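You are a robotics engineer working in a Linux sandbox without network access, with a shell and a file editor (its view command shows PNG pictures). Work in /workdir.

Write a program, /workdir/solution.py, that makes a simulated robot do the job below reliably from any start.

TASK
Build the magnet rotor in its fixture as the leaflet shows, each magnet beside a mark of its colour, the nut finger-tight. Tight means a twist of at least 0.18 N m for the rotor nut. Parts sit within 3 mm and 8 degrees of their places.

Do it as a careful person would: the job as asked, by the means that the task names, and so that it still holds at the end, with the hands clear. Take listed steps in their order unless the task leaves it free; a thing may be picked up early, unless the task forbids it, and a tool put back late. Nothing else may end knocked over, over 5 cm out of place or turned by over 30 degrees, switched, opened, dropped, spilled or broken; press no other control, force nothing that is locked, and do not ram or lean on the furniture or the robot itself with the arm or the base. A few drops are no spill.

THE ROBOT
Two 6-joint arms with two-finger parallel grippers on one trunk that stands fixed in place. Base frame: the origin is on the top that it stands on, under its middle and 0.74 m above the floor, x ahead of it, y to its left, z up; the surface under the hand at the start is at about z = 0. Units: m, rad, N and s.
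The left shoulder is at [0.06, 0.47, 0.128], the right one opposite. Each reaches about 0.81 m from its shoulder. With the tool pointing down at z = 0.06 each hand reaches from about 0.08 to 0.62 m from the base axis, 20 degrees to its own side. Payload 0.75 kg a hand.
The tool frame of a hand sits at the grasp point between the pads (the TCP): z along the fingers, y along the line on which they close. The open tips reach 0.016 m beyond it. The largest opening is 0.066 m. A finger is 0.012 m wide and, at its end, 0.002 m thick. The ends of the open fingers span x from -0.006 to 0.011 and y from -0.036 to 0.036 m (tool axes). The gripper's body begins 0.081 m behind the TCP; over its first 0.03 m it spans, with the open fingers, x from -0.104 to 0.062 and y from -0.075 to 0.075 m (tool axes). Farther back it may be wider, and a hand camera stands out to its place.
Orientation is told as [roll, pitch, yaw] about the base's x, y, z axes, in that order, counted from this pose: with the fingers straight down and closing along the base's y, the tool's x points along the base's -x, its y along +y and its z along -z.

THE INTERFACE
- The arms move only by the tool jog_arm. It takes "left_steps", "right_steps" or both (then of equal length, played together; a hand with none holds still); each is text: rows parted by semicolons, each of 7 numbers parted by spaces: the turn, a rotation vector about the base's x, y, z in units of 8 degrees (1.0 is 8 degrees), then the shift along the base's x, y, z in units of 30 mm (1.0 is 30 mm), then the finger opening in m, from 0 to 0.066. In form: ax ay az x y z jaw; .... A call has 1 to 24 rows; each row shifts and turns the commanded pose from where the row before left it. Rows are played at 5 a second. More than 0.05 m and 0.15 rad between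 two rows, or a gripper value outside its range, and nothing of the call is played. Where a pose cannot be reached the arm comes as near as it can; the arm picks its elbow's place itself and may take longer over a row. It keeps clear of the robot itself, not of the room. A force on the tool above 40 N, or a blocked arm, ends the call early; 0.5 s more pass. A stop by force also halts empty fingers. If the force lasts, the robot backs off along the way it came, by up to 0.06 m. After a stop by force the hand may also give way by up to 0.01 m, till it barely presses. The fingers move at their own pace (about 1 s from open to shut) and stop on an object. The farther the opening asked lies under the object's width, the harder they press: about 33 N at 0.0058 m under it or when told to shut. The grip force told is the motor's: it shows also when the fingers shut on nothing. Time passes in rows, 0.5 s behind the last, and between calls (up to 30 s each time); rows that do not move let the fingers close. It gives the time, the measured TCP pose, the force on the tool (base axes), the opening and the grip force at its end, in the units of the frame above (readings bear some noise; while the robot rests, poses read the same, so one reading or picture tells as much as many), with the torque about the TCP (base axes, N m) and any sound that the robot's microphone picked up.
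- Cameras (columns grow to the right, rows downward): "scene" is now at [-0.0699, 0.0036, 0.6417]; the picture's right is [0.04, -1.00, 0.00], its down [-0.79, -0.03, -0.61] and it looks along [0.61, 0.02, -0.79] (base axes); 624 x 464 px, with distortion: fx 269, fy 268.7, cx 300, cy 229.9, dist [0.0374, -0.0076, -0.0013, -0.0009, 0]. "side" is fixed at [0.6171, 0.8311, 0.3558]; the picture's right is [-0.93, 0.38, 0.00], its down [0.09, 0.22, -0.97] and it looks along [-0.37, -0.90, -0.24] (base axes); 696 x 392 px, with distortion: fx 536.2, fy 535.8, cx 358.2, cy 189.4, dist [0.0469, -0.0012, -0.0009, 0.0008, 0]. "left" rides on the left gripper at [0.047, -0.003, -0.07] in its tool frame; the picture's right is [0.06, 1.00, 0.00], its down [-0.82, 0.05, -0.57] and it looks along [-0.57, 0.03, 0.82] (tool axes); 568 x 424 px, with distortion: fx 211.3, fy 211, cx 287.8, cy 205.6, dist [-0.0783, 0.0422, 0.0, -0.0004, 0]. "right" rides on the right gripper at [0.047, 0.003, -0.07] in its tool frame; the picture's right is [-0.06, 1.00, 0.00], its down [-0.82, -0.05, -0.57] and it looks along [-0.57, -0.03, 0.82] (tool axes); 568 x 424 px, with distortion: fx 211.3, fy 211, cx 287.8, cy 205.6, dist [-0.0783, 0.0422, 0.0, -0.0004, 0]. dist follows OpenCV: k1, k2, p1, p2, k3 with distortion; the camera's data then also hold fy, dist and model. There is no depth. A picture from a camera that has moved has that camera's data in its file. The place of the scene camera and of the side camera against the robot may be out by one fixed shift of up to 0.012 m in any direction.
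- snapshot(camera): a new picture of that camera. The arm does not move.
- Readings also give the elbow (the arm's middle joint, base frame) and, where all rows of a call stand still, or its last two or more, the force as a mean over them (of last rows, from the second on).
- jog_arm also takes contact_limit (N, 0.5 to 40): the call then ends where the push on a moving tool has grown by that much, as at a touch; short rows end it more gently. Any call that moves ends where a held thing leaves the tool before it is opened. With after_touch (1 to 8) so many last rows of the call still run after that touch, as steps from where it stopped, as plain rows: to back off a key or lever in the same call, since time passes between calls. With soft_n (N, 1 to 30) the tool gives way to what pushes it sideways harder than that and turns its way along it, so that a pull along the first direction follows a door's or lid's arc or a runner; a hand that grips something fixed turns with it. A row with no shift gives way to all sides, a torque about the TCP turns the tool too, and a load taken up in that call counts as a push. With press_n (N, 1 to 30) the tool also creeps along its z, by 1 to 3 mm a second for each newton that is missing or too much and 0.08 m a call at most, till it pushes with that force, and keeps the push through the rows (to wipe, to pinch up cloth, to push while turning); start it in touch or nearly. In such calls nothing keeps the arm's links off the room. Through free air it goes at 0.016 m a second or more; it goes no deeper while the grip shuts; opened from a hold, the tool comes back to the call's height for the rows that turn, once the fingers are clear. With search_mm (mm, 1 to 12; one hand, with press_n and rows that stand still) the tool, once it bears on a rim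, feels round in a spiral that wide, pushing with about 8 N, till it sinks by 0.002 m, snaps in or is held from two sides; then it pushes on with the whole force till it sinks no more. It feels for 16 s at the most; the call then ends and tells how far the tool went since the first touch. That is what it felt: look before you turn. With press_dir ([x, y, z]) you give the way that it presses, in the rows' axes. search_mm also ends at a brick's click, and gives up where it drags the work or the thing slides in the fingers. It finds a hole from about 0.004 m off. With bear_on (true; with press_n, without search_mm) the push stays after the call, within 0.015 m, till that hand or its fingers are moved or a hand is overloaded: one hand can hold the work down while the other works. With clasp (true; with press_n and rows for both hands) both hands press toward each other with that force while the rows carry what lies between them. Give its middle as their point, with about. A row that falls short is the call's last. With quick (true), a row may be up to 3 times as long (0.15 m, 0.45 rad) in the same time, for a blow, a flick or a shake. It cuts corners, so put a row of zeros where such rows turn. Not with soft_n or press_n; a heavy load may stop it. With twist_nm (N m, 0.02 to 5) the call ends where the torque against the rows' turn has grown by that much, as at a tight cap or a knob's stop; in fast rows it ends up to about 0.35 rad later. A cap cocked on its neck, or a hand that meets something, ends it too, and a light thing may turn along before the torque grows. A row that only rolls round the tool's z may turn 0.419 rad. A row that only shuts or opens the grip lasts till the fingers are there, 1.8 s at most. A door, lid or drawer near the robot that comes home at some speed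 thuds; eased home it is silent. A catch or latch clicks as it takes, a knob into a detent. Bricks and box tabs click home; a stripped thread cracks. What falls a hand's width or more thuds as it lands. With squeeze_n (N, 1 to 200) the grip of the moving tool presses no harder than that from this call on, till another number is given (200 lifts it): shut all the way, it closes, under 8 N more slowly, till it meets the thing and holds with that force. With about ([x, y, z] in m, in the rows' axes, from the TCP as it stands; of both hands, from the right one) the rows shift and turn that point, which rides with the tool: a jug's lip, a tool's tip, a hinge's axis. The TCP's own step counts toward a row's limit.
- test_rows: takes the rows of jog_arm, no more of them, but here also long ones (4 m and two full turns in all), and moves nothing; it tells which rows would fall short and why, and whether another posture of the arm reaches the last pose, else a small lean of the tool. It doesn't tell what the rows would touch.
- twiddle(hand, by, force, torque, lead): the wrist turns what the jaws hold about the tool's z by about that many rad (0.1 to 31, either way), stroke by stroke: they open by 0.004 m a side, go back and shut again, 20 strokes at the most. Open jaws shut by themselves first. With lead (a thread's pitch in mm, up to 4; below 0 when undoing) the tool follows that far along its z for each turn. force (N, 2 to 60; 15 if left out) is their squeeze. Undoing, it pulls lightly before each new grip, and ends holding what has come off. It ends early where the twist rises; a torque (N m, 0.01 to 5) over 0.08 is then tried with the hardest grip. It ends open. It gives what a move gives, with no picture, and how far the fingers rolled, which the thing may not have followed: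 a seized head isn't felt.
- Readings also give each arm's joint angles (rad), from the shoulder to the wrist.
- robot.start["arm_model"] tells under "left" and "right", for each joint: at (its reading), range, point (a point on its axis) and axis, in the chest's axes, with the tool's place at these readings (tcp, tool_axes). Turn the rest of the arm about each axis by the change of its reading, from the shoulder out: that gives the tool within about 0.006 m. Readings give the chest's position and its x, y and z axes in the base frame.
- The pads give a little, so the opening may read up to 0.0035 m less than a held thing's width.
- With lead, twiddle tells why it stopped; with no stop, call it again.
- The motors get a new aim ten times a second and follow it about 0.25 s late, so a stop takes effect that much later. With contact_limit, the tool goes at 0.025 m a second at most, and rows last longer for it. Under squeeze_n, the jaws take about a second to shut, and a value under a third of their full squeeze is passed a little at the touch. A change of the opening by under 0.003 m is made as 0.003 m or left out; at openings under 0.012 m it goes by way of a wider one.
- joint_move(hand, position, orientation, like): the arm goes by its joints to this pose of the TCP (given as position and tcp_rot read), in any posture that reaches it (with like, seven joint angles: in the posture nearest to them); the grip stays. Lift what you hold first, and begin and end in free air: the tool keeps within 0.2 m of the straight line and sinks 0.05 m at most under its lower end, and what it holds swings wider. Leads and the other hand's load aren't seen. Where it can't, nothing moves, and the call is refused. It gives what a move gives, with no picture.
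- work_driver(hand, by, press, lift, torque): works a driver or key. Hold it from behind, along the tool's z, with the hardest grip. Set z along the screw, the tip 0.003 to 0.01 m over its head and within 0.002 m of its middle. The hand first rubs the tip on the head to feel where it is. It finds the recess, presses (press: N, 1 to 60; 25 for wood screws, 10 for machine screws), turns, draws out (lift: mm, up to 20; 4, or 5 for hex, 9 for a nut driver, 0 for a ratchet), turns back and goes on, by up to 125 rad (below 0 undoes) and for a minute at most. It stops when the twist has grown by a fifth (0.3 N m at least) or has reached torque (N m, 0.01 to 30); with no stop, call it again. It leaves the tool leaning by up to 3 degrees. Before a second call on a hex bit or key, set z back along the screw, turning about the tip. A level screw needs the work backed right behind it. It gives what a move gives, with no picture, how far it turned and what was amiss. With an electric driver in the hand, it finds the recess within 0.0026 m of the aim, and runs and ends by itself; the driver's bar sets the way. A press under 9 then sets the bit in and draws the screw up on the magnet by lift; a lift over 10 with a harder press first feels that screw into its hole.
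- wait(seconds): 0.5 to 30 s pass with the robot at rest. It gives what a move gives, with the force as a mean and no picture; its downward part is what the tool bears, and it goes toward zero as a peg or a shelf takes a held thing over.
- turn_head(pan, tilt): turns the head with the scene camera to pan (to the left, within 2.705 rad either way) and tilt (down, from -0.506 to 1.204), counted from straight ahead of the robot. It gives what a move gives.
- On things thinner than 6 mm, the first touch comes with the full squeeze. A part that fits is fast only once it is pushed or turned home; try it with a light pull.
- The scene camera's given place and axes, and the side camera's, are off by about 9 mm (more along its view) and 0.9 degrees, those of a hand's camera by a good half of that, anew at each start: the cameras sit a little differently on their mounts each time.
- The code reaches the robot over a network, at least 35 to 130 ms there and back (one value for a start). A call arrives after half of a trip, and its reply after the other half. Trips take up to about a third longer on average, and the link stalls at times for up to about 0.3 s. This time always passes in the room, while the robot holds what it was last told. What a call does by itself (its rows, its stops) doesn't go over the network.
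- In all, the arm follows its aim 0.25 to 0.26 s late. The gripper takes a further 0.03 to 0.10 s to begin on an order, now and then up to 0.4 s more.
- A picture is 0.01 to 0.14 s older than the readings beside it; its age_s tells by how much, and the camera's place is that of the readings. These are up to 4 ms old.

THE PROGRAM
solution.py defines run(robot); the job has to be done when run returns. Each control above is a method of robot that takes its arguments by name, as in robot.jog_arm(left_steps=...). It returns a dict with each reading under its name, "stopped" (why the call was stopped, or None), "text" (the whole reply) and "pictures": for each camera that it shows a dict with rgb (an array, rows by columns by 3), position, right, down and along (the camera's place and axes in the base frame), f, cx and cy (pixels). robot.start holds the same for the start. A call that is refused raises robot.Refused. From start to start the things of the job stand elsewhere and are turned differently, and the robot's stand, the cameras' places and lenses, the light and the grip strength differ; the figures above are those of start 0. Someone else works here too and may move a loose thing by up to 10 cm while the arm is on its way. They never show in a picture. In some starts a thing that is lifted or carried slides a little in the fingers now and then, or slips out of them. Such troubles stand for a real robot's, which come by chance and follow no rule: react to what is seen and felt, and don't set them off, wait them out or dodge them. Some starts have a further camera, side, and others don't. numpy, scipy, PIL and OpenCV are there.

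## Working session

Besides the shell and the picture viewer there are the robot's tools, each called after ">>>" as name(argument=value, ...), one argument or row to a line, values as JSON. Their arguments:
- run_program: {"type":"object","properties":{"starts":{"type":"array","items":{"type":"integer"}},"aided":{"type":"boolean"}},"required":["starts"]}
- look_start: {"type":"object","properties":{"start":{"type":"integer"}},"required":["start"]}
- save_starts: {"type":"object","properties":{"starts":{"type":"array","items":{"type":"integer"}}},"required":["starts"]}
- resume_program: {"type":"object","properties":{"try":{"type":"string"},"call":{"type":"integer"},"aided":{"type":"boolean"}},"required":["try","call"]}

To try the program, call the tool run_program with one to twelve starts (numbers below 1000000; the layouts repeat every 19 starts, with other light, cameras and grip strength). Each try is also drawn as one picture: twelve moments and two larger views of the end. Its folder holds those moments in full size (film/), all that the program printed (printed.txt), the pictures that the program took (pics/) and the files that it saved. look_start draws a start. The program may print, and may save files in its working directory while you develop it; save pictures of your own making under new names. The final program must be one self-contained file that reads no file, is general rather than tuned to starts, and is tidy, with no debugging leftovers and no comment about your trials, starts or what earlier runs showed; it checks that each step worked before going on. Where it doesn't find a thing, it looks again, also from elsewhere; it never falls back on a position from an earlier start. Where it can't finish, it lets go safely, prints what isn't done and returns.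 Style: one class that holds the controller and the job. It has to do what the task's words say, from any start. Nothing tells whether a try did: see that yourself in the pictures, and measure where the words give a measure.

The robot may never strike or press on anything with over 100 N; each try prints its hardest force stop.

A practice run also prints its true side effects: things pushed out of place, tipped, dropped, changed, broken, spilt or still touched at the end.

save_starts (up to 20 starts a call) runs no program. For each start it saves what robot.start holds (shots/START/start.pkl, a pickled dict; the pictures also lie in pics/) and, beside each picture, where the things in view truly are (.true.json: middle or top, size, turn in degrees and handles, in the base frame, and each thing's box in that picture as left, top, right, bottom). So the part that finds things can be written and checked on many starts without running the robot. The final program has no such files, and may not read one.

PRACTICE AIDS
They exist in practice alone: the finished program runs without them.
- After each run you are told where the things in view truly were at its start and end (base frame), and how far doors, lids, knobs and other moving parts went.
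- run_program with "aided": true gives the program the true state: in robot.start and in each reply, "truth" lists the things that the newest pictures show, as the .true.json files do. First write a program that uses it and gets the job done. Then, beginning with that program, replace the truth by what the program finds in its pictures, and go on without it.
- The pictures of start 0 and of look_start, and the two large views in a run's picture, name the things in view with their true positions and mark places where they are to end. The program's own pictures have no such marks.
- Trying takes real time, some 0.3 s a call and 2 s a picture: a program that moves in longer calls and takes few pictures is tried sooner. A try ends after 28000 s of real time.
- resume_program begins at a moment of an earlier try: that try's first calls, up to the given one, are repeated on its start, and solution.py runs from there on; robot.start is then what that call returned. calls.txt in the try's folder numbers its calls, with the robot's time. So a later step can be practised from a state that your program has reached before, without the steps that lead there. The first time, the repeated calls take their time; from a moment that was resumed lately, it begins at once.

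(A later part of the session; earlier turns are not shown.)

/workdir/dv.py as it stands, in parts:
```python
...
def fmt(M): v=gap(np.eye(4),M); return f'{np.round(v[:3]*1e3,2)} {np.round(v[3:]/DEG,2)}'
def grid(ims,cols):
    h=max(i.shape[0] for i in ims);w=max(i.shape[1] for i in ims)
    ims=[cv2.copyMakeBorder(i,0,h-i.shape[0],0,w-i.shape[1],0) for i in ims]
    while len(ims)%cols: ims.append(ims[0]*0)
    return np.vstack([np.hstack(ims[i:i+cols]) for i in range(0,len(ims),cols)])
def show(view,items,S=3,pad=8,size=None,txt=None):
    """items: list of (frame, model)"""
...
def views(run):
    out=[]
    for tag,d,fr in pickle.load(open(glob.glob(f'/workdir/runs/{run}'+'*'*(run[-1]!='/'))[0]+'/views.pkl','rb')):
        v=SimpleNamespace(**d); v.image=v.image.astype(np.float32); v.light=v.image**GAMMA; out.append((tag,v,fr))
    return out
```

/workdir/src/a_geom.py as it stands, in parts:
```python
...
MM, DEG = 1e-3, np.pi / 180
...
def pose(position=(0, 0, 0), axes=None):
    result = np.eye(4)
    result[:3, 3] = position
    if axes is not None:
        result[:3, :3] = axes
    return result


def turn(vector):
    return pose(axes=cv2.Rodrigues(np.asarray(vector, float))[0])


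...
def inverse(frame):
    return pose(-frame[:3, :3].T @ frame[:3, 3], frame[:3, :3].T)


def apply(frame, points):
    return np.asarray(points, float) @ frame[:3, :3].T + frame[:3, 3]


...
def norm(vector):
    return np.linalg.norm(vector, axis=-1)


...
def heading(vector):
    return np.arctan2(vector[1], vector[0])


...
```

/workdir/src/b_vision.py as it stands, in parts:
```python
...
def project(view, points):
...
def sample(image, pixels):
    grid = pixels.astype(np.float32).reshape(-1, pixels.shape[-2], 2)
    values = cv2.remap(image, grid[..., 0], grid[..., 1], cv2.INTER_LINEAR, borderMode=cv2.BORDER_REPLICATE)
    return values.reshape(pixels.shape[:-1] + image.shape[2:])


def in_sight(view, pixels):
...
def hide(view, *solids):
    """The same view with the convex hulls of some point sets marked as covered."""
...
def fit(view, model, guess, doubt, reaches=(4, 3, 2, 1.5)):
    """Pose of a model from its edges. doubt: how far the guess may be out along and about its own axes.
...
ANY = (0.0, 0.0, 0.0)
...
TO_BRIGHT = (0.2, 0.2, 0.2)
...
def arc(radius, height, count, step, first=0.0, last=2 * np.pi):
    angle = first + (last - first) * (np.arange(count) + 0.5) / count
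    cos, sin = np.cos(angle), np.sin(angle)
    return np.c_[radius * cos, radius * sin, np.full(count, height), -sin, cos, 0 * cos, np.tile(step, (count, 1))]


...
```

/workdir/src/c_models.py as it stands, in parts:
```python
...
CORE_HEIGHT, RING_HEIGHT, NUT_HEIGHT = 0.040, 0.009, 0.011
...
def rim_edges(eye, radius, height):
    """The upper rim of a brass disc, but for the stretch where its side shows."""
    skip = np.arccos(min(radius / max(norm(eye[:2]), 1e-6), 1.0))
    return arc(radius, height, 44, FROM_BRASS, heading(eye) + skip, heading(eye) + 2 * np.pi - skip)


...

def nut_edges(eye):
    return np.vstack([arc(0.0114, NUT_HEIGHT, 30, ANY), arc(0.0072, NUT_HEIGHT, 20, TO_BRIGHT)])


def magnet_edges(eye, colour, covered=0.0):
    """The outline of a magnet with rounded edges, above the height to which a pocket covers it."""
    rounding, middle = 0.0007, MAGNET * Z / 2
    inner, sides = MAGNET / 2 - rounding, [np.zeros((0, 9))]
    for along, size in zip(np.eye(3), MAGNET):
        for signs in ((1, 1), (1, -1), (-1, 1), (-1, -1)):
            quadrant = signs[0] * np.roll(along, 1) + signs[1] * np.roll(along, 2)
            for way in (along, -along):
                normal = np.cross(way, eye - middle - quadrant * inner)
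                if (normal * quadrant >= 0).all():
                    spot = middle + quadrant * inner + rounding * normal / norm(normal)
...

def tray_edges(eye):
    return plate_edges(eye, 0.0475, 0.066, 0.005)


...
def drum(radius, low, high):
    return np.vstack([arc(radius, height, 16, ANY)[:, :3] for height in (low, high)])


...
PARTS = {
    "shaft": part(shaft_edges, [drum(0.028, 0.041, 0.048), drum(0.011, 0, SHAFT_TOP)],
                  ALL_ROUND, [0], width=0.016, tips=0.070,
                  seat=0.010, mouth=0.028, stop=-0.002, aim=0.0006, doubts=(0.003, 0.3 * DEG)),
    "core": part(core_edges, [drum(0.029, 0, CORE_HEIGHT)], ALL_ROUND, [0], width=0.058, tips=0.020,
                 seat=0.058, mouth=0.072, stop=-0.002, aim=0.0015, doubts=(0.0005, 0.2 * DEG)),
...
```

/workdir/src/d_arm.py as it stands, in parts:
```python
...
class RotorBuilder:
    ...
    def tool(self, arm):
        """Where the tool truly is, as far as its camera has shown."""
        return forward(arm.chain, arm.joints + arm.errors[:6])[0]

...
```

View /workdir/v/a.png

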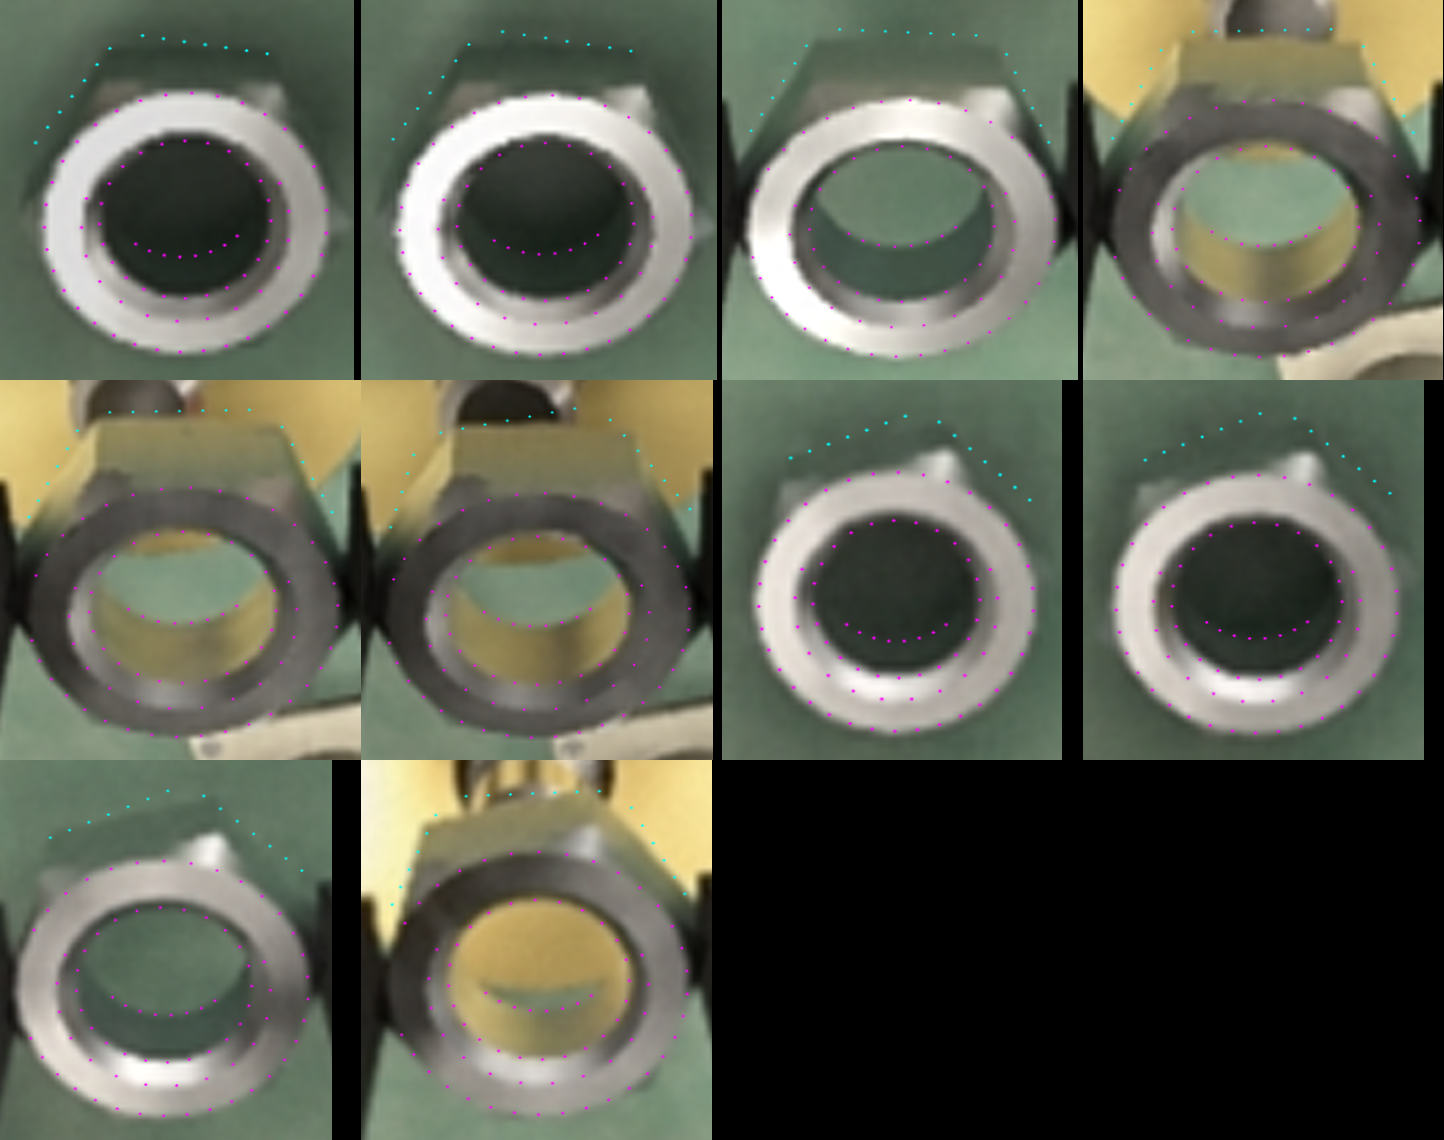

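```bash
cd /workdir; python - <<'E'
import re
s=open('src/c_models.py').read()
s=s.replace('''def nut_edges(eye):
    return np.vstack([arc(0.0114, NUT_HEIGHT, 30, ANY), arc(0.0072, NUT_HEIGHT, 20, TO_BRIGHT)])
''','''def nut_edges(eye):
    far = heading(-eye)
    return np.vstack([arc(0.01144, NUT_HEIGHT, 36, ANY), arc(0.00844, NUT_HEIGHT, 12, ANY, far - 1.9, far + 1.9),
                      arc(0.00703, 0.0095, 24, ANY), arc(0.00703, 0.0016, 8, ANY, far - 0.8, far + 0.8)])


def hexagon_turn(view, nut):
    """The least turn that puts the nut's corners, which show grey beside its top, on its x axis."""
    rings = np.array([arc(radius, 0.0104, 72, ANY)[:, :3] for radius in (0.0124, 0.0128)])
    pixels = project(view, apply(nut, rings))
    red, green, blue = np.moveaxis(np.log(sample(view.image, pixels) + 10), -1, 0)
    grey, seen = red + blue - 2 * green + 0.15 * green, in_sight(view, pixels)
    return np.angle(np.sum(seen * (grey - np.median(grey)) * np.exp(6j * np.arctan2(rings[..., 1], rings[..., 0])))) / 6
''')
open('src/c_models.py','w').write(s)
E
cat > t11.py <<'E'
from dv import *
V=views('019_start13'); W=views('019_start11')
for VV,I in ((V,(165,166,167,168,169,171,173,175)),(W,(114,115,116,117,118))):
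    for i in I:
        tag,v,fr=VV[i]
        f,q=fit(v,nut_edges,fr[0],[.004]*3+[.05]*3,(5,3,2,1.5))
        print(i,tag,round(q,2),fmt(inverse(fr[0])@f),round(np.degrees(heading((f@turn(hexagon_turn(v,f)*Z))[:3,0]))%60,1), fmt(inverse(fr[-1])@f@turn(np.pi*Y)))
for i in (170,172,174,176):
    tag,v,fr=V[i]
    f0=fr[0]
    r,q=fit(v,lambda e:rim_edges(e,.028,.009),f0@pose(.098*Z),[.004]*3+[.01]*3,(5,3,2,1.5))
    s,q2=fit(v,pilot_edges,f0@pose(.01*Z),[.004,.004,.0001]+[.001]*3,(5,3,2,1.5))
    print(i,fmt(f0),'ring',round(q,2),fmt(r),'pilot',round(q2,2),np.round(apply(s,.12*Z)*1e3,1))
E
python t11.py; grep -B2 -A22 "===== ring" runs/019_start11/log.txt | cut -c1-400
```

```text
165 nut_edges 0.68 [-0.13 -0.36 -0.96] [-2.1  0.9  0. ] 14.9 [  3.82  -8.2  158.16] [ 1.93  1.71 59.92]
166 nut_edges 0.81 [ 0.09 -0.01 -0.07] [-0.27 -0.28 -0.  ] 6.5 [-1.32  0.71 48.86] [ 0.71 -0.12 39.61]
167 nut_edges 0.88 [ 0.21  0.14 -0.28] [ 0.08 -0.48 -0.  ] 5.9 [ 0.72 -0.52 33.14] [ 0.98 -0.14 40.06]
168 held nut 0.94 [-0.01  0.11 -0.14] [-0.    0.34  0.  ] 5.1 [ 0.58 -0.25 18.2 ] [ 1.32  0.2  40.02]
169 held nut 0.88 [-0.21 -0.06  0.09] [-0.13  0.74  0.  ] 44.4 [ 0.96 -0.13 17.66] [ 0.73  0.86 40.02]
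171 held nut 0.84 [-0.02  0.02 -0.16] [-0.46  0.59  0.  ] 43.2 [ 0.78 -0.18 17.94] [ 1.24  0.69 40.02]
173 held nut 0.95 [-0.46 -0.41  0.5 ] [-0.76  1.45 -0.  ] 42.4 [ 1.12 -0.1  17.84] [ 1.43  3.31 40.03]
175 held nut 0.91 [-0.27 -0.09  0.23] [ 0.08  0.93 -0.  ] 43.5 [ 1.21 -0.09 17.73] [ 1.45  3.38 40.04]
114 nut_edges 0.6 [ 0.1   0.09 -1.25] [-0.13 -0.12 -0.  ] 15.0 [  9.44   4.21 161.35] [ 0.19  0.3  59.96]
115 nut_edges 0.84 [ 0.09  0.01 -0.14] [-0.28 -0.04 -0.  ] 18.3 [ 2.48  0.85 45.58] [ 0.67  0.21 40.24]
116 nut_edges 0.85 [ 0.13  0.04 -0.14] [-0.16 -0.35 -0.  ] 18.5 [ 2.21  0.84 32.93] [ 0.76  0.11 40.2 ]
117 held nut 0.89 [-0.06 -0.05 -0.04] [-0.42  0.65 -0.  ] 17.3 [ 2.51  0.05 18.6 ] [ 0.43  0.61 40.02]
118 held nut 0.91 [-0.12 -0.11  0.14] [-0.5   0.56 -0.  ] 38.7 [ 2.59  0.04 18.42] [ 0.54  0.55 40.02]
170 [195.04   7.58   0.02] [-0.06 -0.04 -2.04] ring 0.0 [194.98   7.69  98.02] [-0.06 -0.04 -2.04] pilot 0.0 [195.    7.7 130. ]
172 [195.1    7.57  -0.15] [-0.05  0.07 -1.89] ring 0.0 [195.22   7.66  97.85] [-0.05  0.07 -1.89] pilot 0.0 [195.3   7.7 129.8]
174 [195.06   8.08  -0.06] [-0.41  0.24 -1.81] ring 0.0 [195.48   8.79  97.93] [-0.41  0.24 -1.81] pilot 0.0 [195.6   9.  129.9]
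176 [195.05   8.04   0.22] [ 0.1  -0.11 -1.94] ring 0.0 [194.86   7.87  98.22] [ 0.1  -0.11 -1.94] pilot 0.0 [194.8   7.8 130.2]
653 sink blue (0.2,-0.2,33.7|4) (-0.1,0.1,31.4|4) (-0.1,-0.5,27.9|2) (0.1,-0.2,25.5|4) (0.5,-0.0,24.4|4) F6 e1.48
668 survey fixture[278 -38] tray[ 247 -241] stand[266 146] ring[236  64] nut[ 440 -202]
===== ring None
668 plan_pick ring right direct=True lean 0
676 sight #106 r ring_edges q0.91 [12.7 -0.5 -0.2] [-0.1 -0.5  0. ]
676 plan_pick ring right direct=True lean 0
681 sight #107 r ring_edges q0.82 [-1.9  0.7  0.4] [ 0.2 -0.9 -0. ]
682 sight #108 r ring_edges q0.81 [-0.5 -1.1  0. ] [ 0.7 -0.7 -0. ]
685 sink None (-0.2,0.8,14.0|5) (-0.3,0.8,9.6|4) (-0.7,-0.5,6.2|4) F4 e1.03
687 sink None (-0.7,-0.5,6.2|4) (-0.8,-0.9,3.9|3) (-0.8,-0.8,0.1|2) F10 e1.03
690 held #109 ring q0.86 w55.1 [0.1 0.1 0.5] [-1.  -1.5  0. ]
697 held #110 ring q0.75 w55.1 [ 0.1  0.6 -0.4] [ 0.6 -1.3 -0. ]
697 sight #111 r fixture_edges q1.00 [1.3 2.1 0.1] [-0.2  0.1  0.1]
699 held #112 ring q0.79 w55.1 [-0.1 -0.3  0.1] [ 0.7 -0.1 -0. ]
699 sight #113 r fixture_edges q1.00 [0.4 0.5 0.1] [-0.1  0.2  0. ]
706 sink ring (-2.5,-1.5,41.0|-7) (-2.1,-1.2,38.9|-6) (-1.3,-0.1,37.2|-6) (-0.7,0.1,37.2|-1) (0.2,1.0,37.1|0) (1.3,1.4,36.7|2) (0.9,0.9,33.8|3) F5 e1.23
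709 sink ring (0.9,0.9,33.8|3) (0.9,0.3,31.3|2) (0.4,-0.6,28.8|2) (0.0,-1.1,26.4|2) F7 e1.26
719 sink ring (0.0,-1.1,26.4|2) (0.7,-0.2,24.1|3) (0.7,-0.4,21.0|3) (0.6,-0.2,17.8|3) (0.8,0.1,14.9|4) (0.8,0.1,10.3|4) (0.6,0.3,6.6|3) (-0.2,-0.5,1.9|2) (0.3,0.1,-0.5|5) (1.2,0.3,-1.0|12) F15 e1.33
734 survey fixture[278 -38] tray[ 247 -241] stand[266 146] nut[ 440 -202]
===== nut None
734 plan_pick nut right direct=True lean 0
742 sight #114 r nut_edges q0.70 [-8.8 -4.8  2. ] [-0.2  0.3 -0. ]
742 plan_pick nut right direct=True lean 0
746 sight #115 r nut_edges q0.66 [-2.   0.3 -1.8] [-0.3 -0.1 -0. ]
748 sight #116 r nut_edges q0.62 [ 0.4 -0.3 -0.1] [-0.3 -0.1 -0. ]
```

```bash
cd /workdir; cat > t11.py <<'E'
from dv import *
V=views('019_start13'); W=views('019_start11')
ims=[]
for i in (170,172,174,176,177):
    tag,v,fr=V[i]
    hv=V[i-1 if i<177 else i]
    v.hidden=hv[1].hidden
    if i<177: v=hide(v,apply(v.pose@inverse(hv[1].pose)@hv[2][0],drum(.0135,0,.011))); f0=fr[0]
    r,q=fit(v,lambda e:rim_edges(e,.028,.009),f0@pose(.098*Z),[.004]*3+[.01]*3,(5,3,2,1.5))
    s,q2=fit(v,pilot_edges,f0@pose(.01*Z),[.004,.004,.0001]+[.001]*3,(5,3,2,1.5))
    print(i,fmt(f0),'ring',round(q,2),fmt(r),'pilot',round(q2,2),np.round(apply(s,.12*Z)*1e3,1))
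    ims.append(show(v,[(r,lambda e:rim_edges(e,.028,.009)),(s,pilot_edges)],S=5,pad=15,size=500))
cv2.imwrite('v/a.png',grid(ims,3))
E
python t11.py
```

```text
170 [195.04   7.58   0.02] [-0.06 -0.04 -2.04] ring 0.81 [195.43   0.97  95.51] [-0.07 -0.01 -2.04] pilot 0.0 [195.    7.7 130. ]
172 [195.1    7.57  -0.15] [-0.05  0.07 -1.89] ring 0.54 [195.61   3.9   94.3 ] [-0.06  0.05 -1.89] pilot 0.0 [195.3   7.7 129.8]
174 [195.06   8.08  -0.06] [-0.41  0.24 -1.81] ring 0.58 [195.44   1.93  95.14] [-0.42  0.23 -1.81] pilot 0.0 [195.6   9.  129.9]
176 [195.05   8.04   0.22] [ 0.1  -0.11 -1.94] ring 0.88 [195.38   1.13  95.77] [ 0.13 -0.05 -1.94] pilot 0.0 [194.8   7.8 130.2]
177 [195.05   8.04   0.22] [ 0.1  -0.11 -1.94] ring 0.19 [195.07   6.17  96.09] [ 0.09 -0.09 -1.94] pilot 0.27 [195.9   7.3 130.2]
```

View /workdir/v/a.png

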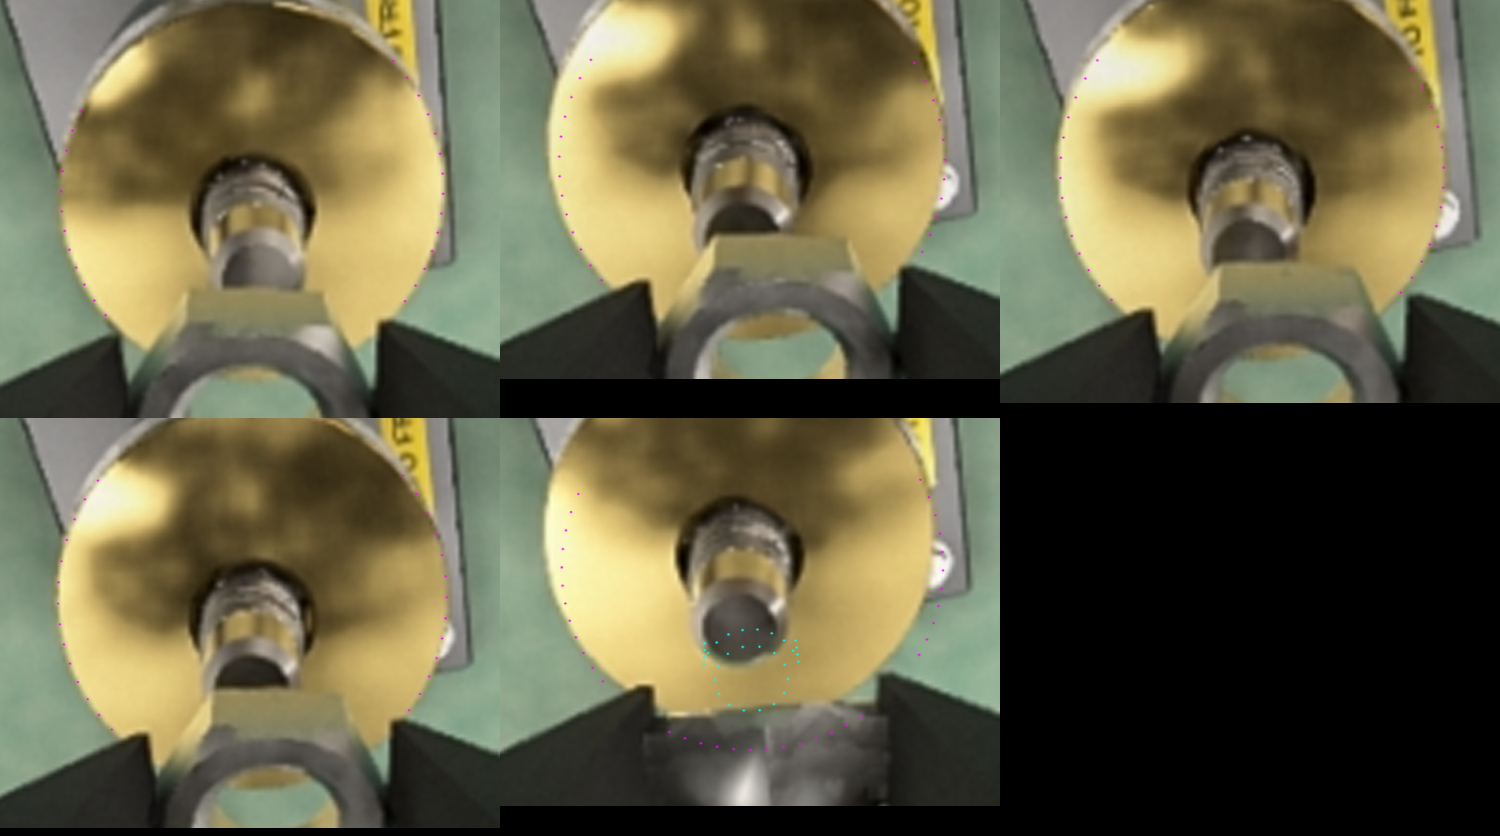

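```bash
cd /workdir; ls runs/*/views.pkl; cat > t12.py <<'E'
from dv import *
rows=[]
for run in ('014_start11','016','019_start11','019_start13'):
  for r in sorted(glob.glob(f'runs/{run}*/')):
    V=views(r[5:]); cols=[]
    for i,(tag,v,fr) in enumerate(V):
        if tag in('held red','held blue'):
            im=v.image[125:235,270:312,::-1].astype(np.uint8)
            cols.append(im)
    print(r,len(cols))
    cols=cols[::max(1,len(cols)//17)][:17]
    if cols: rows.append(cv2.resize(np.hstack(cols),None,fx=2.2,fy=2.2,interpolation=cv2.INTER_CUBIC))
cv2.imwrite('v/a.png',grid(rows,1))
E
python t12.py
```

```text
runs/011_start7/views.pkl
runs/012_start7/views.pkl
runs/014_start11/views.pkl
runs/017_start11/views.pkl
runs/017_start13/views.pkl
runs/018_start0/views.pkl
runs/018_start1/views.pkl
runs/018_start10/views.pkl
runs/018_start12/views.pkl
runs/018_start13/views.pkl
runs/018_start2/views.pkl
runs/018_start3/views.pkl
runs/018_start4/views.pkl
runs/018_start5/views.pkl
runs/018_start6/views.pkl
runs/018_start8/views.pkl
runs/018_start9/views.pkl
runs/019_start11/views.pkl
runs/019_start13/views.pkl
runs/014_start11/ 18Traceback (most recent call last):
  File "/workdir/t12.py", line 5, in <module>
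    V=views(r[5:]); cols=[]
  File "/workdir/dv.py", line 60, in views
    for tag,d,fr in pickle.load(open(glob.glob(f'/workdir/runs/{run}'+'*'*(run[-1]!='/'))[0]+'/views.pkl','rb')):
                                ~~~~^^^^^^^^^^^^^^^^^^^^^^^^^^^^^^^^^^^^^^^^^^^^^^^^^^^^^^^^^^^^^^^^^^^^^^^^^^^
FileNotFoundError: [Errno 2] No such file or directory: '/workdir/runs/016_start7//views.pkl'
```

View /workdir/v/a.png

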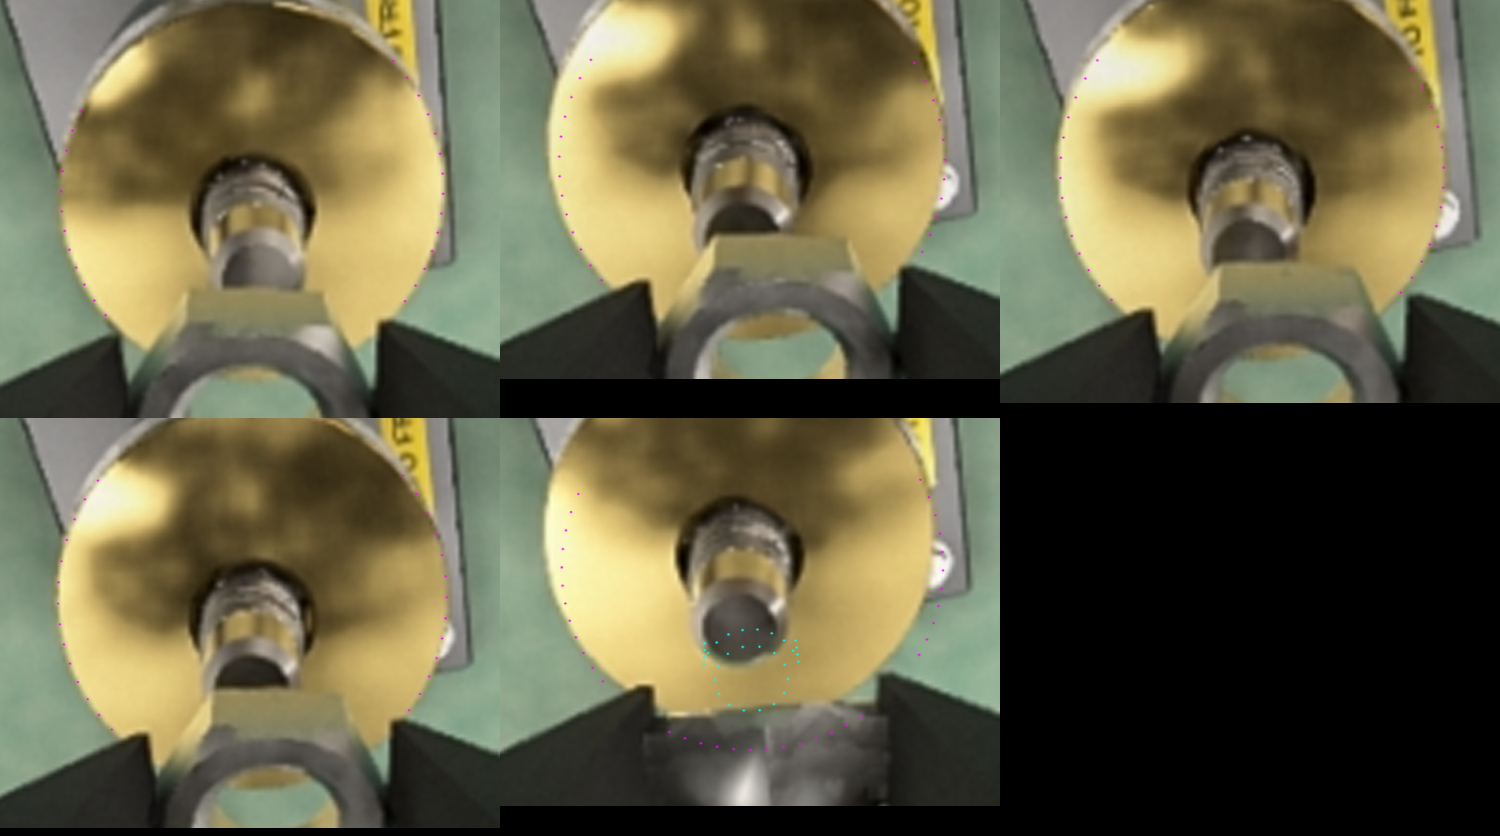

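```bash
cd /workdir; sed -i "s/'016',/'017',/" t12.py; python t12.py
```

```text
runs/014_start11/ 18
runs/017_start11/ 0
runs/017_start13/ 0
runs/019_start11/ 22
runs/019_start13/ 44
```

View /workdir/v/a.png

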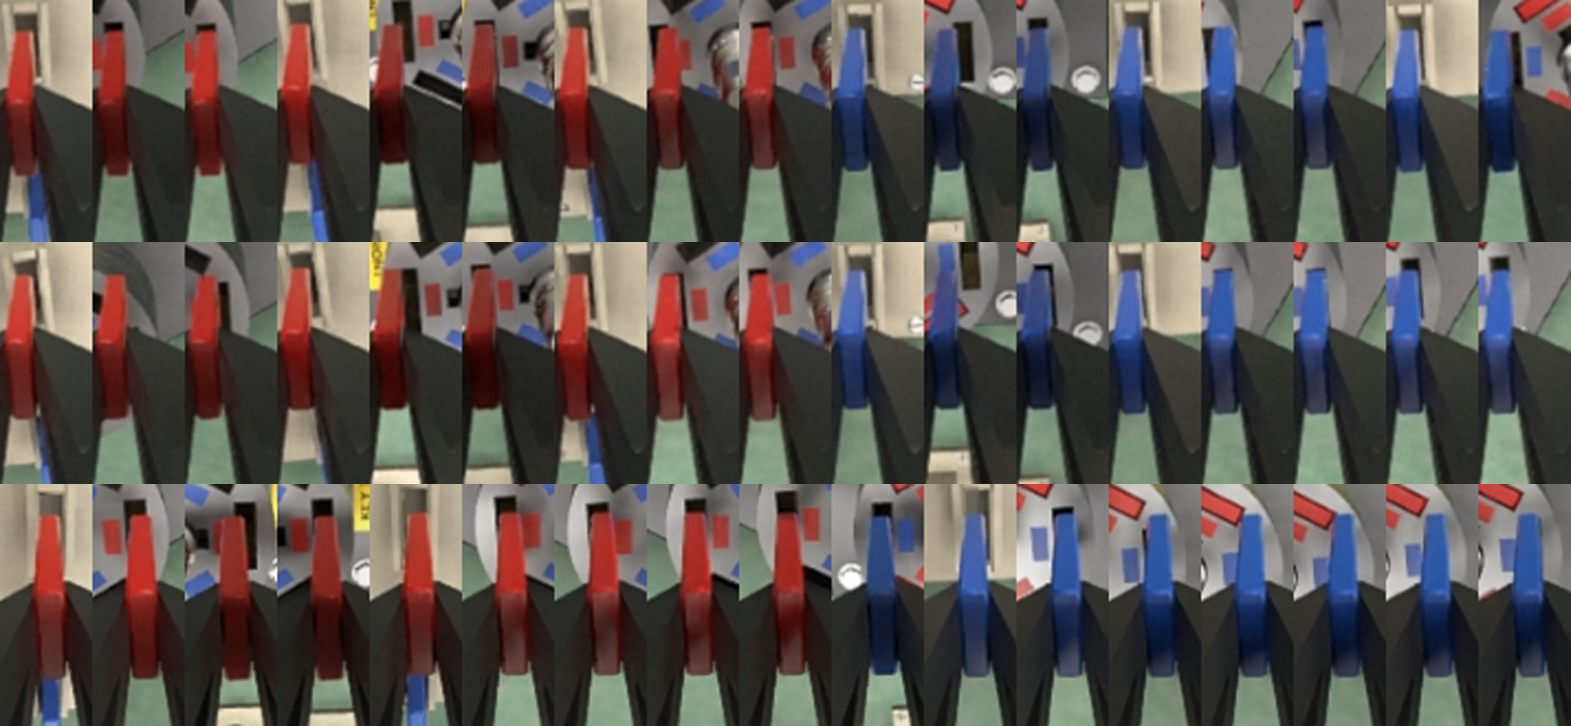

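```bash
cd /workdir; python - <<'E'
s=open('src/c_models.py').read()
s=s.replace('''def tray_edges(eye):''','''def tint(rgb, colour):
    """How strongly pixels have a magnet's colour: above 0.3 on magnets, below 0.2 on all else but the marks."""
    red, green, blue = np.moveaxis(np.log(rgb + 10), -1, 0)
    return red - np.maximum(green, blue) if colour == "red" else blue - np.maximum(green, red)


def slid_magnet(view, magnet, colour):
    """Where a magnet has slid and swivelled to between the fingers, and how well the picture bears that out.

    The hand's camera sees it edge on: its foot, then a bright side, then a dark top."""
    eye = apply(inverse(magnet), view.pose[:3, 3])
    near = np.sign(eye[0])

    def angle(x, z):
        return np.arctan2(near * (eye[0] - x), eye[2] - z)

    x, z = (np.interp(np.arange(0, 3, 0.005), range(4), way) * MM
            for way in (near * np.array([32, 9, 9, -28]), [0, 0, 40, 40]))
    steps = np.arange(angle(x[0], z[0]), angle(x[-1], z[-1]), 0.001)
    x, z = (np.interp(steps, angle(x, z), way) for way in (x, z))
    path = np.array([np.c_[x, np.full(len(x), y), z] for y in (-MM, 0, MM)])
    rgb = sample(view.image, project(view, apply(magnet, path))).mean(0)
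    strength, light = tint(rgb, colour), np.log(rgb.max(1) + 10)
    strange = np.cumsum(strength < 0.12) / 20
    gain, dimming = np.roll(strength, -6) - np.roll(strength, 6), np.roll(light, 6) - np.roll(light, -6)

    shift, drop, tilt = np.meshgrid(np.arange(-5, 5.1, 0.5) * MM, np.arange(-9, 9.1, 0.5) * MM, np.arange(-45, 46) * DEG)
    corners = [(shift + across * np.cos(tilt) + up * np.sin(tilt), 0.035 - drop + up * np.cos(tilt) - across * np.sin(tilt))
               for across, up in MM * np.array([(8.7 * near, -34.7), (8.7 * near, 4.7), (-8.7 * near, 4.7)])]
    foot, crease, end = (np.clip((angle(*corner) - steps[0]) * 1000, 9, len(steps) - 9).astype(int) for corner in corners)
    foot, end = np.minimum(foot, crease) - 2, end + 2
    scores = (np.tanh(2.5 * gain[foot]) + np.tanh(2.5 * dimming[crease]) - np.tanh(2.5 * gain[end])
              - (strange[end] - strange[foot]))
    change = norm(np.stack([shift / 0.002, drop / 0.005, tilt / 0.3], -1))
    best = np.unravel_index((scores - 0.25 * change).argmax(), scores.shape)
    return magnet @ pose([shift[best], 0, 0.035 - drop[best]]) @ turn(tilt[best] * Y) @ pose(-0.035 * Z), scores[best] / 3


def tray_edges(eye):''')
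open('src/c_models.py','w').write(s)
E
cat > t12.py <<'E'
from dv import *
import time
ims=[]
for r in ('014_start11','019_start11','019_start13'):
    V=views(r); held=None; last=''
    for i,(tag,v,fr) in enumerate(V):
        if tag.startswith('magnet_e'): held=None
        if tag in('held red','held blue'):
            c=tag[5:]; tool=fr[1]
            if held is None: held=inverse(tool)@fr[0]
            m,q=slid_magnet(v,tool@held,c)
            print(r,i,c,f'{q:.2f}',fmt(inverse(tool@held)@m))
            if r=='019_start13' and i in(107,109,131,133,135,141): ims.append(show(v,[(m,PARTS[c].edges)],S=4,pad=15))
cv2.imwrite('v/a.png',grid(ims,6))
E
python t12.py | awk '{$1="";print}' | cut -c1-70 | column -c 200
```

```text
bash: column: command not found
Traceback (most recent call last):
  File "/workdir/t12.py", line 9, in <module>
    c=tag[5:]; tool=fr[1]
                    ~~^^^
IndexError: tuple index out of range
```

```bash
cd /workdir; sed -i "s/tool=fr\[1\]/tool=v.pose/" t12.py; python t12.py | cut -c5- | sed 's/_start//; s/  */ /g' | paste - - 
```

```text
start11 34 red 0.75 [-0.22 0. -2.48] [ 0. 2. -0.]	start11 35 red 0.85 [-1.83 0. -0.95] [0. 3. 0.]
start11 37 red 0.87 [-0.83 -0. -2.45] [ 0. 3. -0.]	start11 42 red 0.72 [ 0.39 0. -2.49] [-0. 1. -0.]
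start11 43 red 0.80 [ 1.5 0. -4. ] [0. 0. 0.]	start11 45 red 0.75 [-0.22 0. -3.48] [ 0. 2. -0.]
start11 50 red 0.74 [-0.11 -0. -1.99] [ 0. 1. -0.]	start11 51 red 0.77 [ 0.39 0. -2.99] [ 0. 1. -0.]
start11 53 red 0.79 [-0.72 -0. -2.48] [0. 2. 0.]	start11 58 blue 0.70 [-0.11 0. -1.49] [ 0. 1. -0.]
start11 59 blue 0.67 [ 0.89 -0. -3.49] [ 0. 1. -0.]	start11 61 blue 0.75 [-0.22 0. -2.48] [ 0. 2. -0.]
start11 66 blue 0.70 [-0.11 0. -1.49] [ 0. 1. -0.]	start11 67 blue 0.59 [ 0.78 0. -4.48] [-0. 2. -0.]
start11 69 blue 0.67 [-0.83 0. -2.95] [ 0. 3. -0.]	start11 74 blue 0.73 [-0.11 -0. -1.99] [-0. 1. -0.]
start11 75 blue 0.78 [ 0.89 0. -3.49] [-0. 1. 0.]	start11 77 blue 0.78 [-0.11 0. -1.99] [0. 1. 0.]
start11 45 red 0.77 [ 0. 0. -1.] [0. 0. 0.]	start11 46 red 0.84 [ 0. 0. -1.] [0. 0. 0.]
start11 49 red 0.84 [-0.11 0. -1.99] [-0. 1. 0.]	start11 54 red 0.76 [ 0.39 0. -2.49] [-0. 1. -0.]
start11 55 red 0.81 [ 0.89 0. -3.99] [-0. 1. -0.]	start11 57 red 0.84 [-0.22 0. -2.98] [-0. 2. -0.]
start11 62 red 0.73 [-0.11 0. -0.99] [-0. 1. -0.]	start11 63 red 0.75 [-0.11 0. -1.49] [-0. 1. -0.]
start11 65 red 0.79 [-1.33 0. -1.45] [-0. 3. -0.]	start11 71 blue 0.72 [ 0.28 0. -3.48] [-0. 2. -0.]
start11 72 blue 0.67 [-7.68 0. 1.14] [-0. 11. -0.]	start11 75 blue 0.69 [ 0.06 0. -5.41] [-0. 4. -0.]
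start11 80 blue 0.74 [ 0.28 0. -3.48] [ 0. 2. -0.]	start11 81 blue 0.56 [ 0.28 -0. -3.48] [0. 2. 0.]
start11 83 blue 0.58 [ 0.28 -0. -3.48] [ 0. 2. -0.]	start11 86 blue 0.62 [-0.33 -0. -3.95] [0. 3. 0.]
start11 89 blue 0.60 [-0.72 0. -1.98] [ 0. 2. -0.]	start11 95 blue 0.71 [-0.22 0. -2.48] [0. 2. 0.]
start11 96 blue 0.69 [ 0.78 -0. -4.48] [0. 2. 0.]	start11 99 blue 0.78 [-0.33 0. -3.45] [0. 3. 0.]
start11 102 blue 0.80 [-0.33 0. -3.45] [-0. 3. -0.]	start11 104 blue 0.77 [-0.33 -0. -3.45] [0. 3. 0.]
start13 56 red 0.75 [ 0.28 0. -2.48] [ 0. 2. -0.]	start13 57 red 0.83 [-0.33 0. -1.95] [0. 3. 0.]
start13 59 red 0.82 [-0.83 0. -1.45] [ 0. 3. -0.]	start13 64 red 0.78 [-0.22 0. -1.48] [ 0. 2. -0.]
start13 65 red 0.84 [-0.22 -0. -1.48] [ 0. 2. -0.]	start13 67 red 0.86 [-1.33 -0. -0.95] [ 0. 3. -0.]
start13 69 red 0.85 [-1.33 0. -0.95] [ 0. 3. -0.]	start13 71 red 0.86 [-1.33 0. -0.95] [ 0. 3. -0.]
start13 76 red 0.75 [ 0.28 0. -1.98] [ 0. 2. -0.]	start13 77 red 0.70 [-0.83 -0. -1.45] [ 0. 3. -0.]
start13 79 red 0.72 [-0.83 0. -1.45] [ 0. 3. -0.]	start13 81 red 0.72 [-0.83 -0. -1.45] [-0. 3. -0.]
start13 83 red 0.71 [-1.33 0. -0.95] [ 0. 3. -0.]	start13 85 red 0.72 [-0.83 0. -1.45] [-0. 3. -0.]
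start13 87 red 0.70 [-1.33 0. -0.95] [-0. 3. -0.]	start13 89 red 0.73 [-0.83 0. -1.45] [ 0. 3. -0.]
start13 91 red 0.69 [-1.33 -0. -0.95] [ 0. 3. -0.]	start13 96 blue 0.69 [ 0.67 0. -3.95] [ 0. 3. -0.]
start13 97 blue 0.84 [-0.44 -0. -3.41] [ 0. 4. -0.]	start13 99 blue 0.77 [ 0.17 -0. -3.45] [ 0. 3. -0.]
start13 104 blue 0.67 [ 0.78 0. -3.48] [-0. 2. -0.]	start13 105 blue 0.68 [ 0.78 0. -3.48] [-0. 2. 0.]
start13 107 blue 0.68 [-0.83 0. -1.95] [-0. 3. 0.]	start13 109 blue 0.66 [ 0.78 -0. -3.48] [-0. 2. -0.]
start13 111 blue 0.66 [ 0.78 0. -3.48] [-0. 2. -0.]	start13 113 blue 0.66 [ 0.78 0. -3.48] [-0. 2. 0.]
start13 115 blue 0.64 [ 0.78 -0. -3.48] [-0. 2. 0.]	start13 117 blue 0.61 [ 0.78 -0. -3.48] [-0. 2. 0.]
start13 119 blue 0.66 [ 0.78 0. -3.48] [-0. 2. -0.]	start13 121 blue 0.67 [ 0.78 0. -3.48] [-0. 2. -0.]
start13 123 blue 0.59 [ 0.78 0. -3.48] [-0. 2. -0.]	start13 125 blue 0.59 [ 0.78 -0. -3.48] [-0. 2. 0.]
start13 127 blue 0.61 [ 0.78 0. -3.48] [-0. 2. 0.]	start13 129 blue 0.65 [ 0.78 -0. -3.48] [-0. 2. 0.]
start13 131 blue 0.62 [ 0.78 0. -3.48] [-0. 2. 0.]	start13 133 blue 0.87 [-5.87 -0. -0.1 ] [-0. 13. -0.]
start13 135 blue 0.84 [-5.28 -0. -0.24] [-0. 12. -0.]	start13 140 blue 0.64 [ 0.39 0. -1.99] [ 0. 1. -0.]
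start13 141 blue 0.83 [-0.83 0. -4.45] [ 0. 3. -0.]	start13 143 blue 0.79 [-0.83 0. -4.45] [ 0. 3. -0.]
start13 145 blue 0.84 [-0.83 0. -4.45] [ 0. 3. -0.]	start13 147 blue 0.75 [ 0.28 0. -4.98] [ 0. 2. -0.]
start13 149 blue 0.83 [-0.83 -0. -4.45] [ 0. 3. -0.]	start13 151 blue 0.83 [-0.83 0. -4.45] [ 0. 3. -0.]
```

View /workdir/v/a.png

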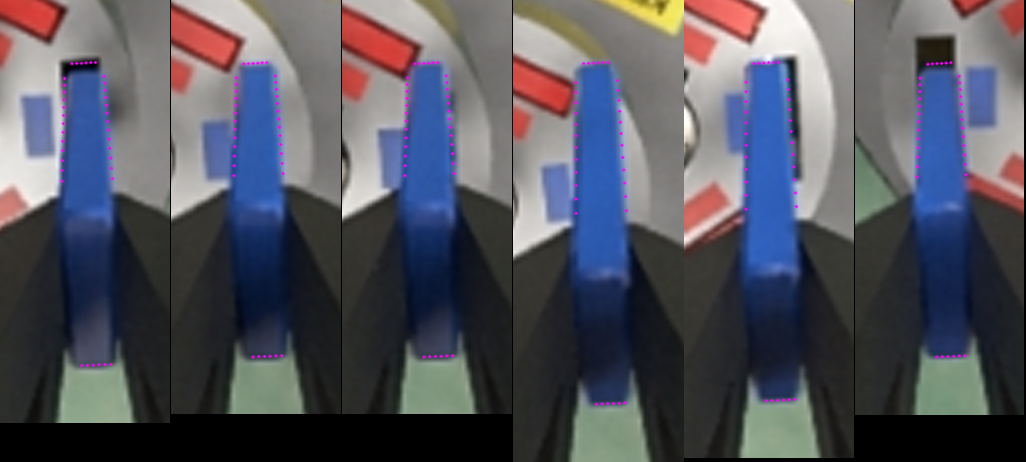

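```bash
cd /workdir; cp src/c_models.py /tmp/cm.py; python - <<'E'
s=open('src/c_models.py').read()
s=s.replace('''    foot, end = np.minimum(foot, crease) - 2, end + 2
''','''    global DBG; DBG=[(np.argmax(r[i[18,10,45]-15:i[18,10,45]+16])-15,round(r[i[18,10,45]-15:i[18,10,45]+16].max(),2)) for r,i in ((gain,foot),(dimming,crease),(-gain,end))]
    foot, end = np.minimum(foot, crease) - 2, end + 2
''')
open('src/c_models.py','w').write(s)
E
cat > t13.py <<'E'
from dv import *
import dv
A=[]
for r in ('014_start11','019_start11','019_start13'):
    V=views(r); held=None; last=''
    for i,(tag,v,fr) in enumerate(V):
        if tag.startswith('magnet_e'): held=None
        if tag in('held red','held blue') and (r[-1]!='3' or i not in (133,135)):
            c=tag[5:]; tool=v.pose
            if held is None: held=inverse(tool)@fr[0]
            m,q=slid_magnet(v,tool@held,c); A.append(np.ravel(dv.DBG))
A=np.array(A); print(np.percentile(A,[0,5,25,50,75,95,100],axis=0))
E
python t13.py; cp /tmp/cm.py src/c_models.py
```

```text
[[-15.           0.03        -7.           0.2        -15.           0.23999999]
 [-15.           0.3505      -6.           0.22       -15.           0.26049999]
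 [-11.           0.43000001   2.25         0.25        -7.           0.31999999]
 [ -7.           0.56         7.           0.30000001  -4.           0.405     ]
 [ -4.           0.66000003   9.75         0.33000001  -2.           0.5575    ]
 [ -1.           0.79950001  12.           0.3795      -0.05         0.81949999]
 [ 13.           1.11000001  12.           0.40000001   3.           1.07000005]]
```

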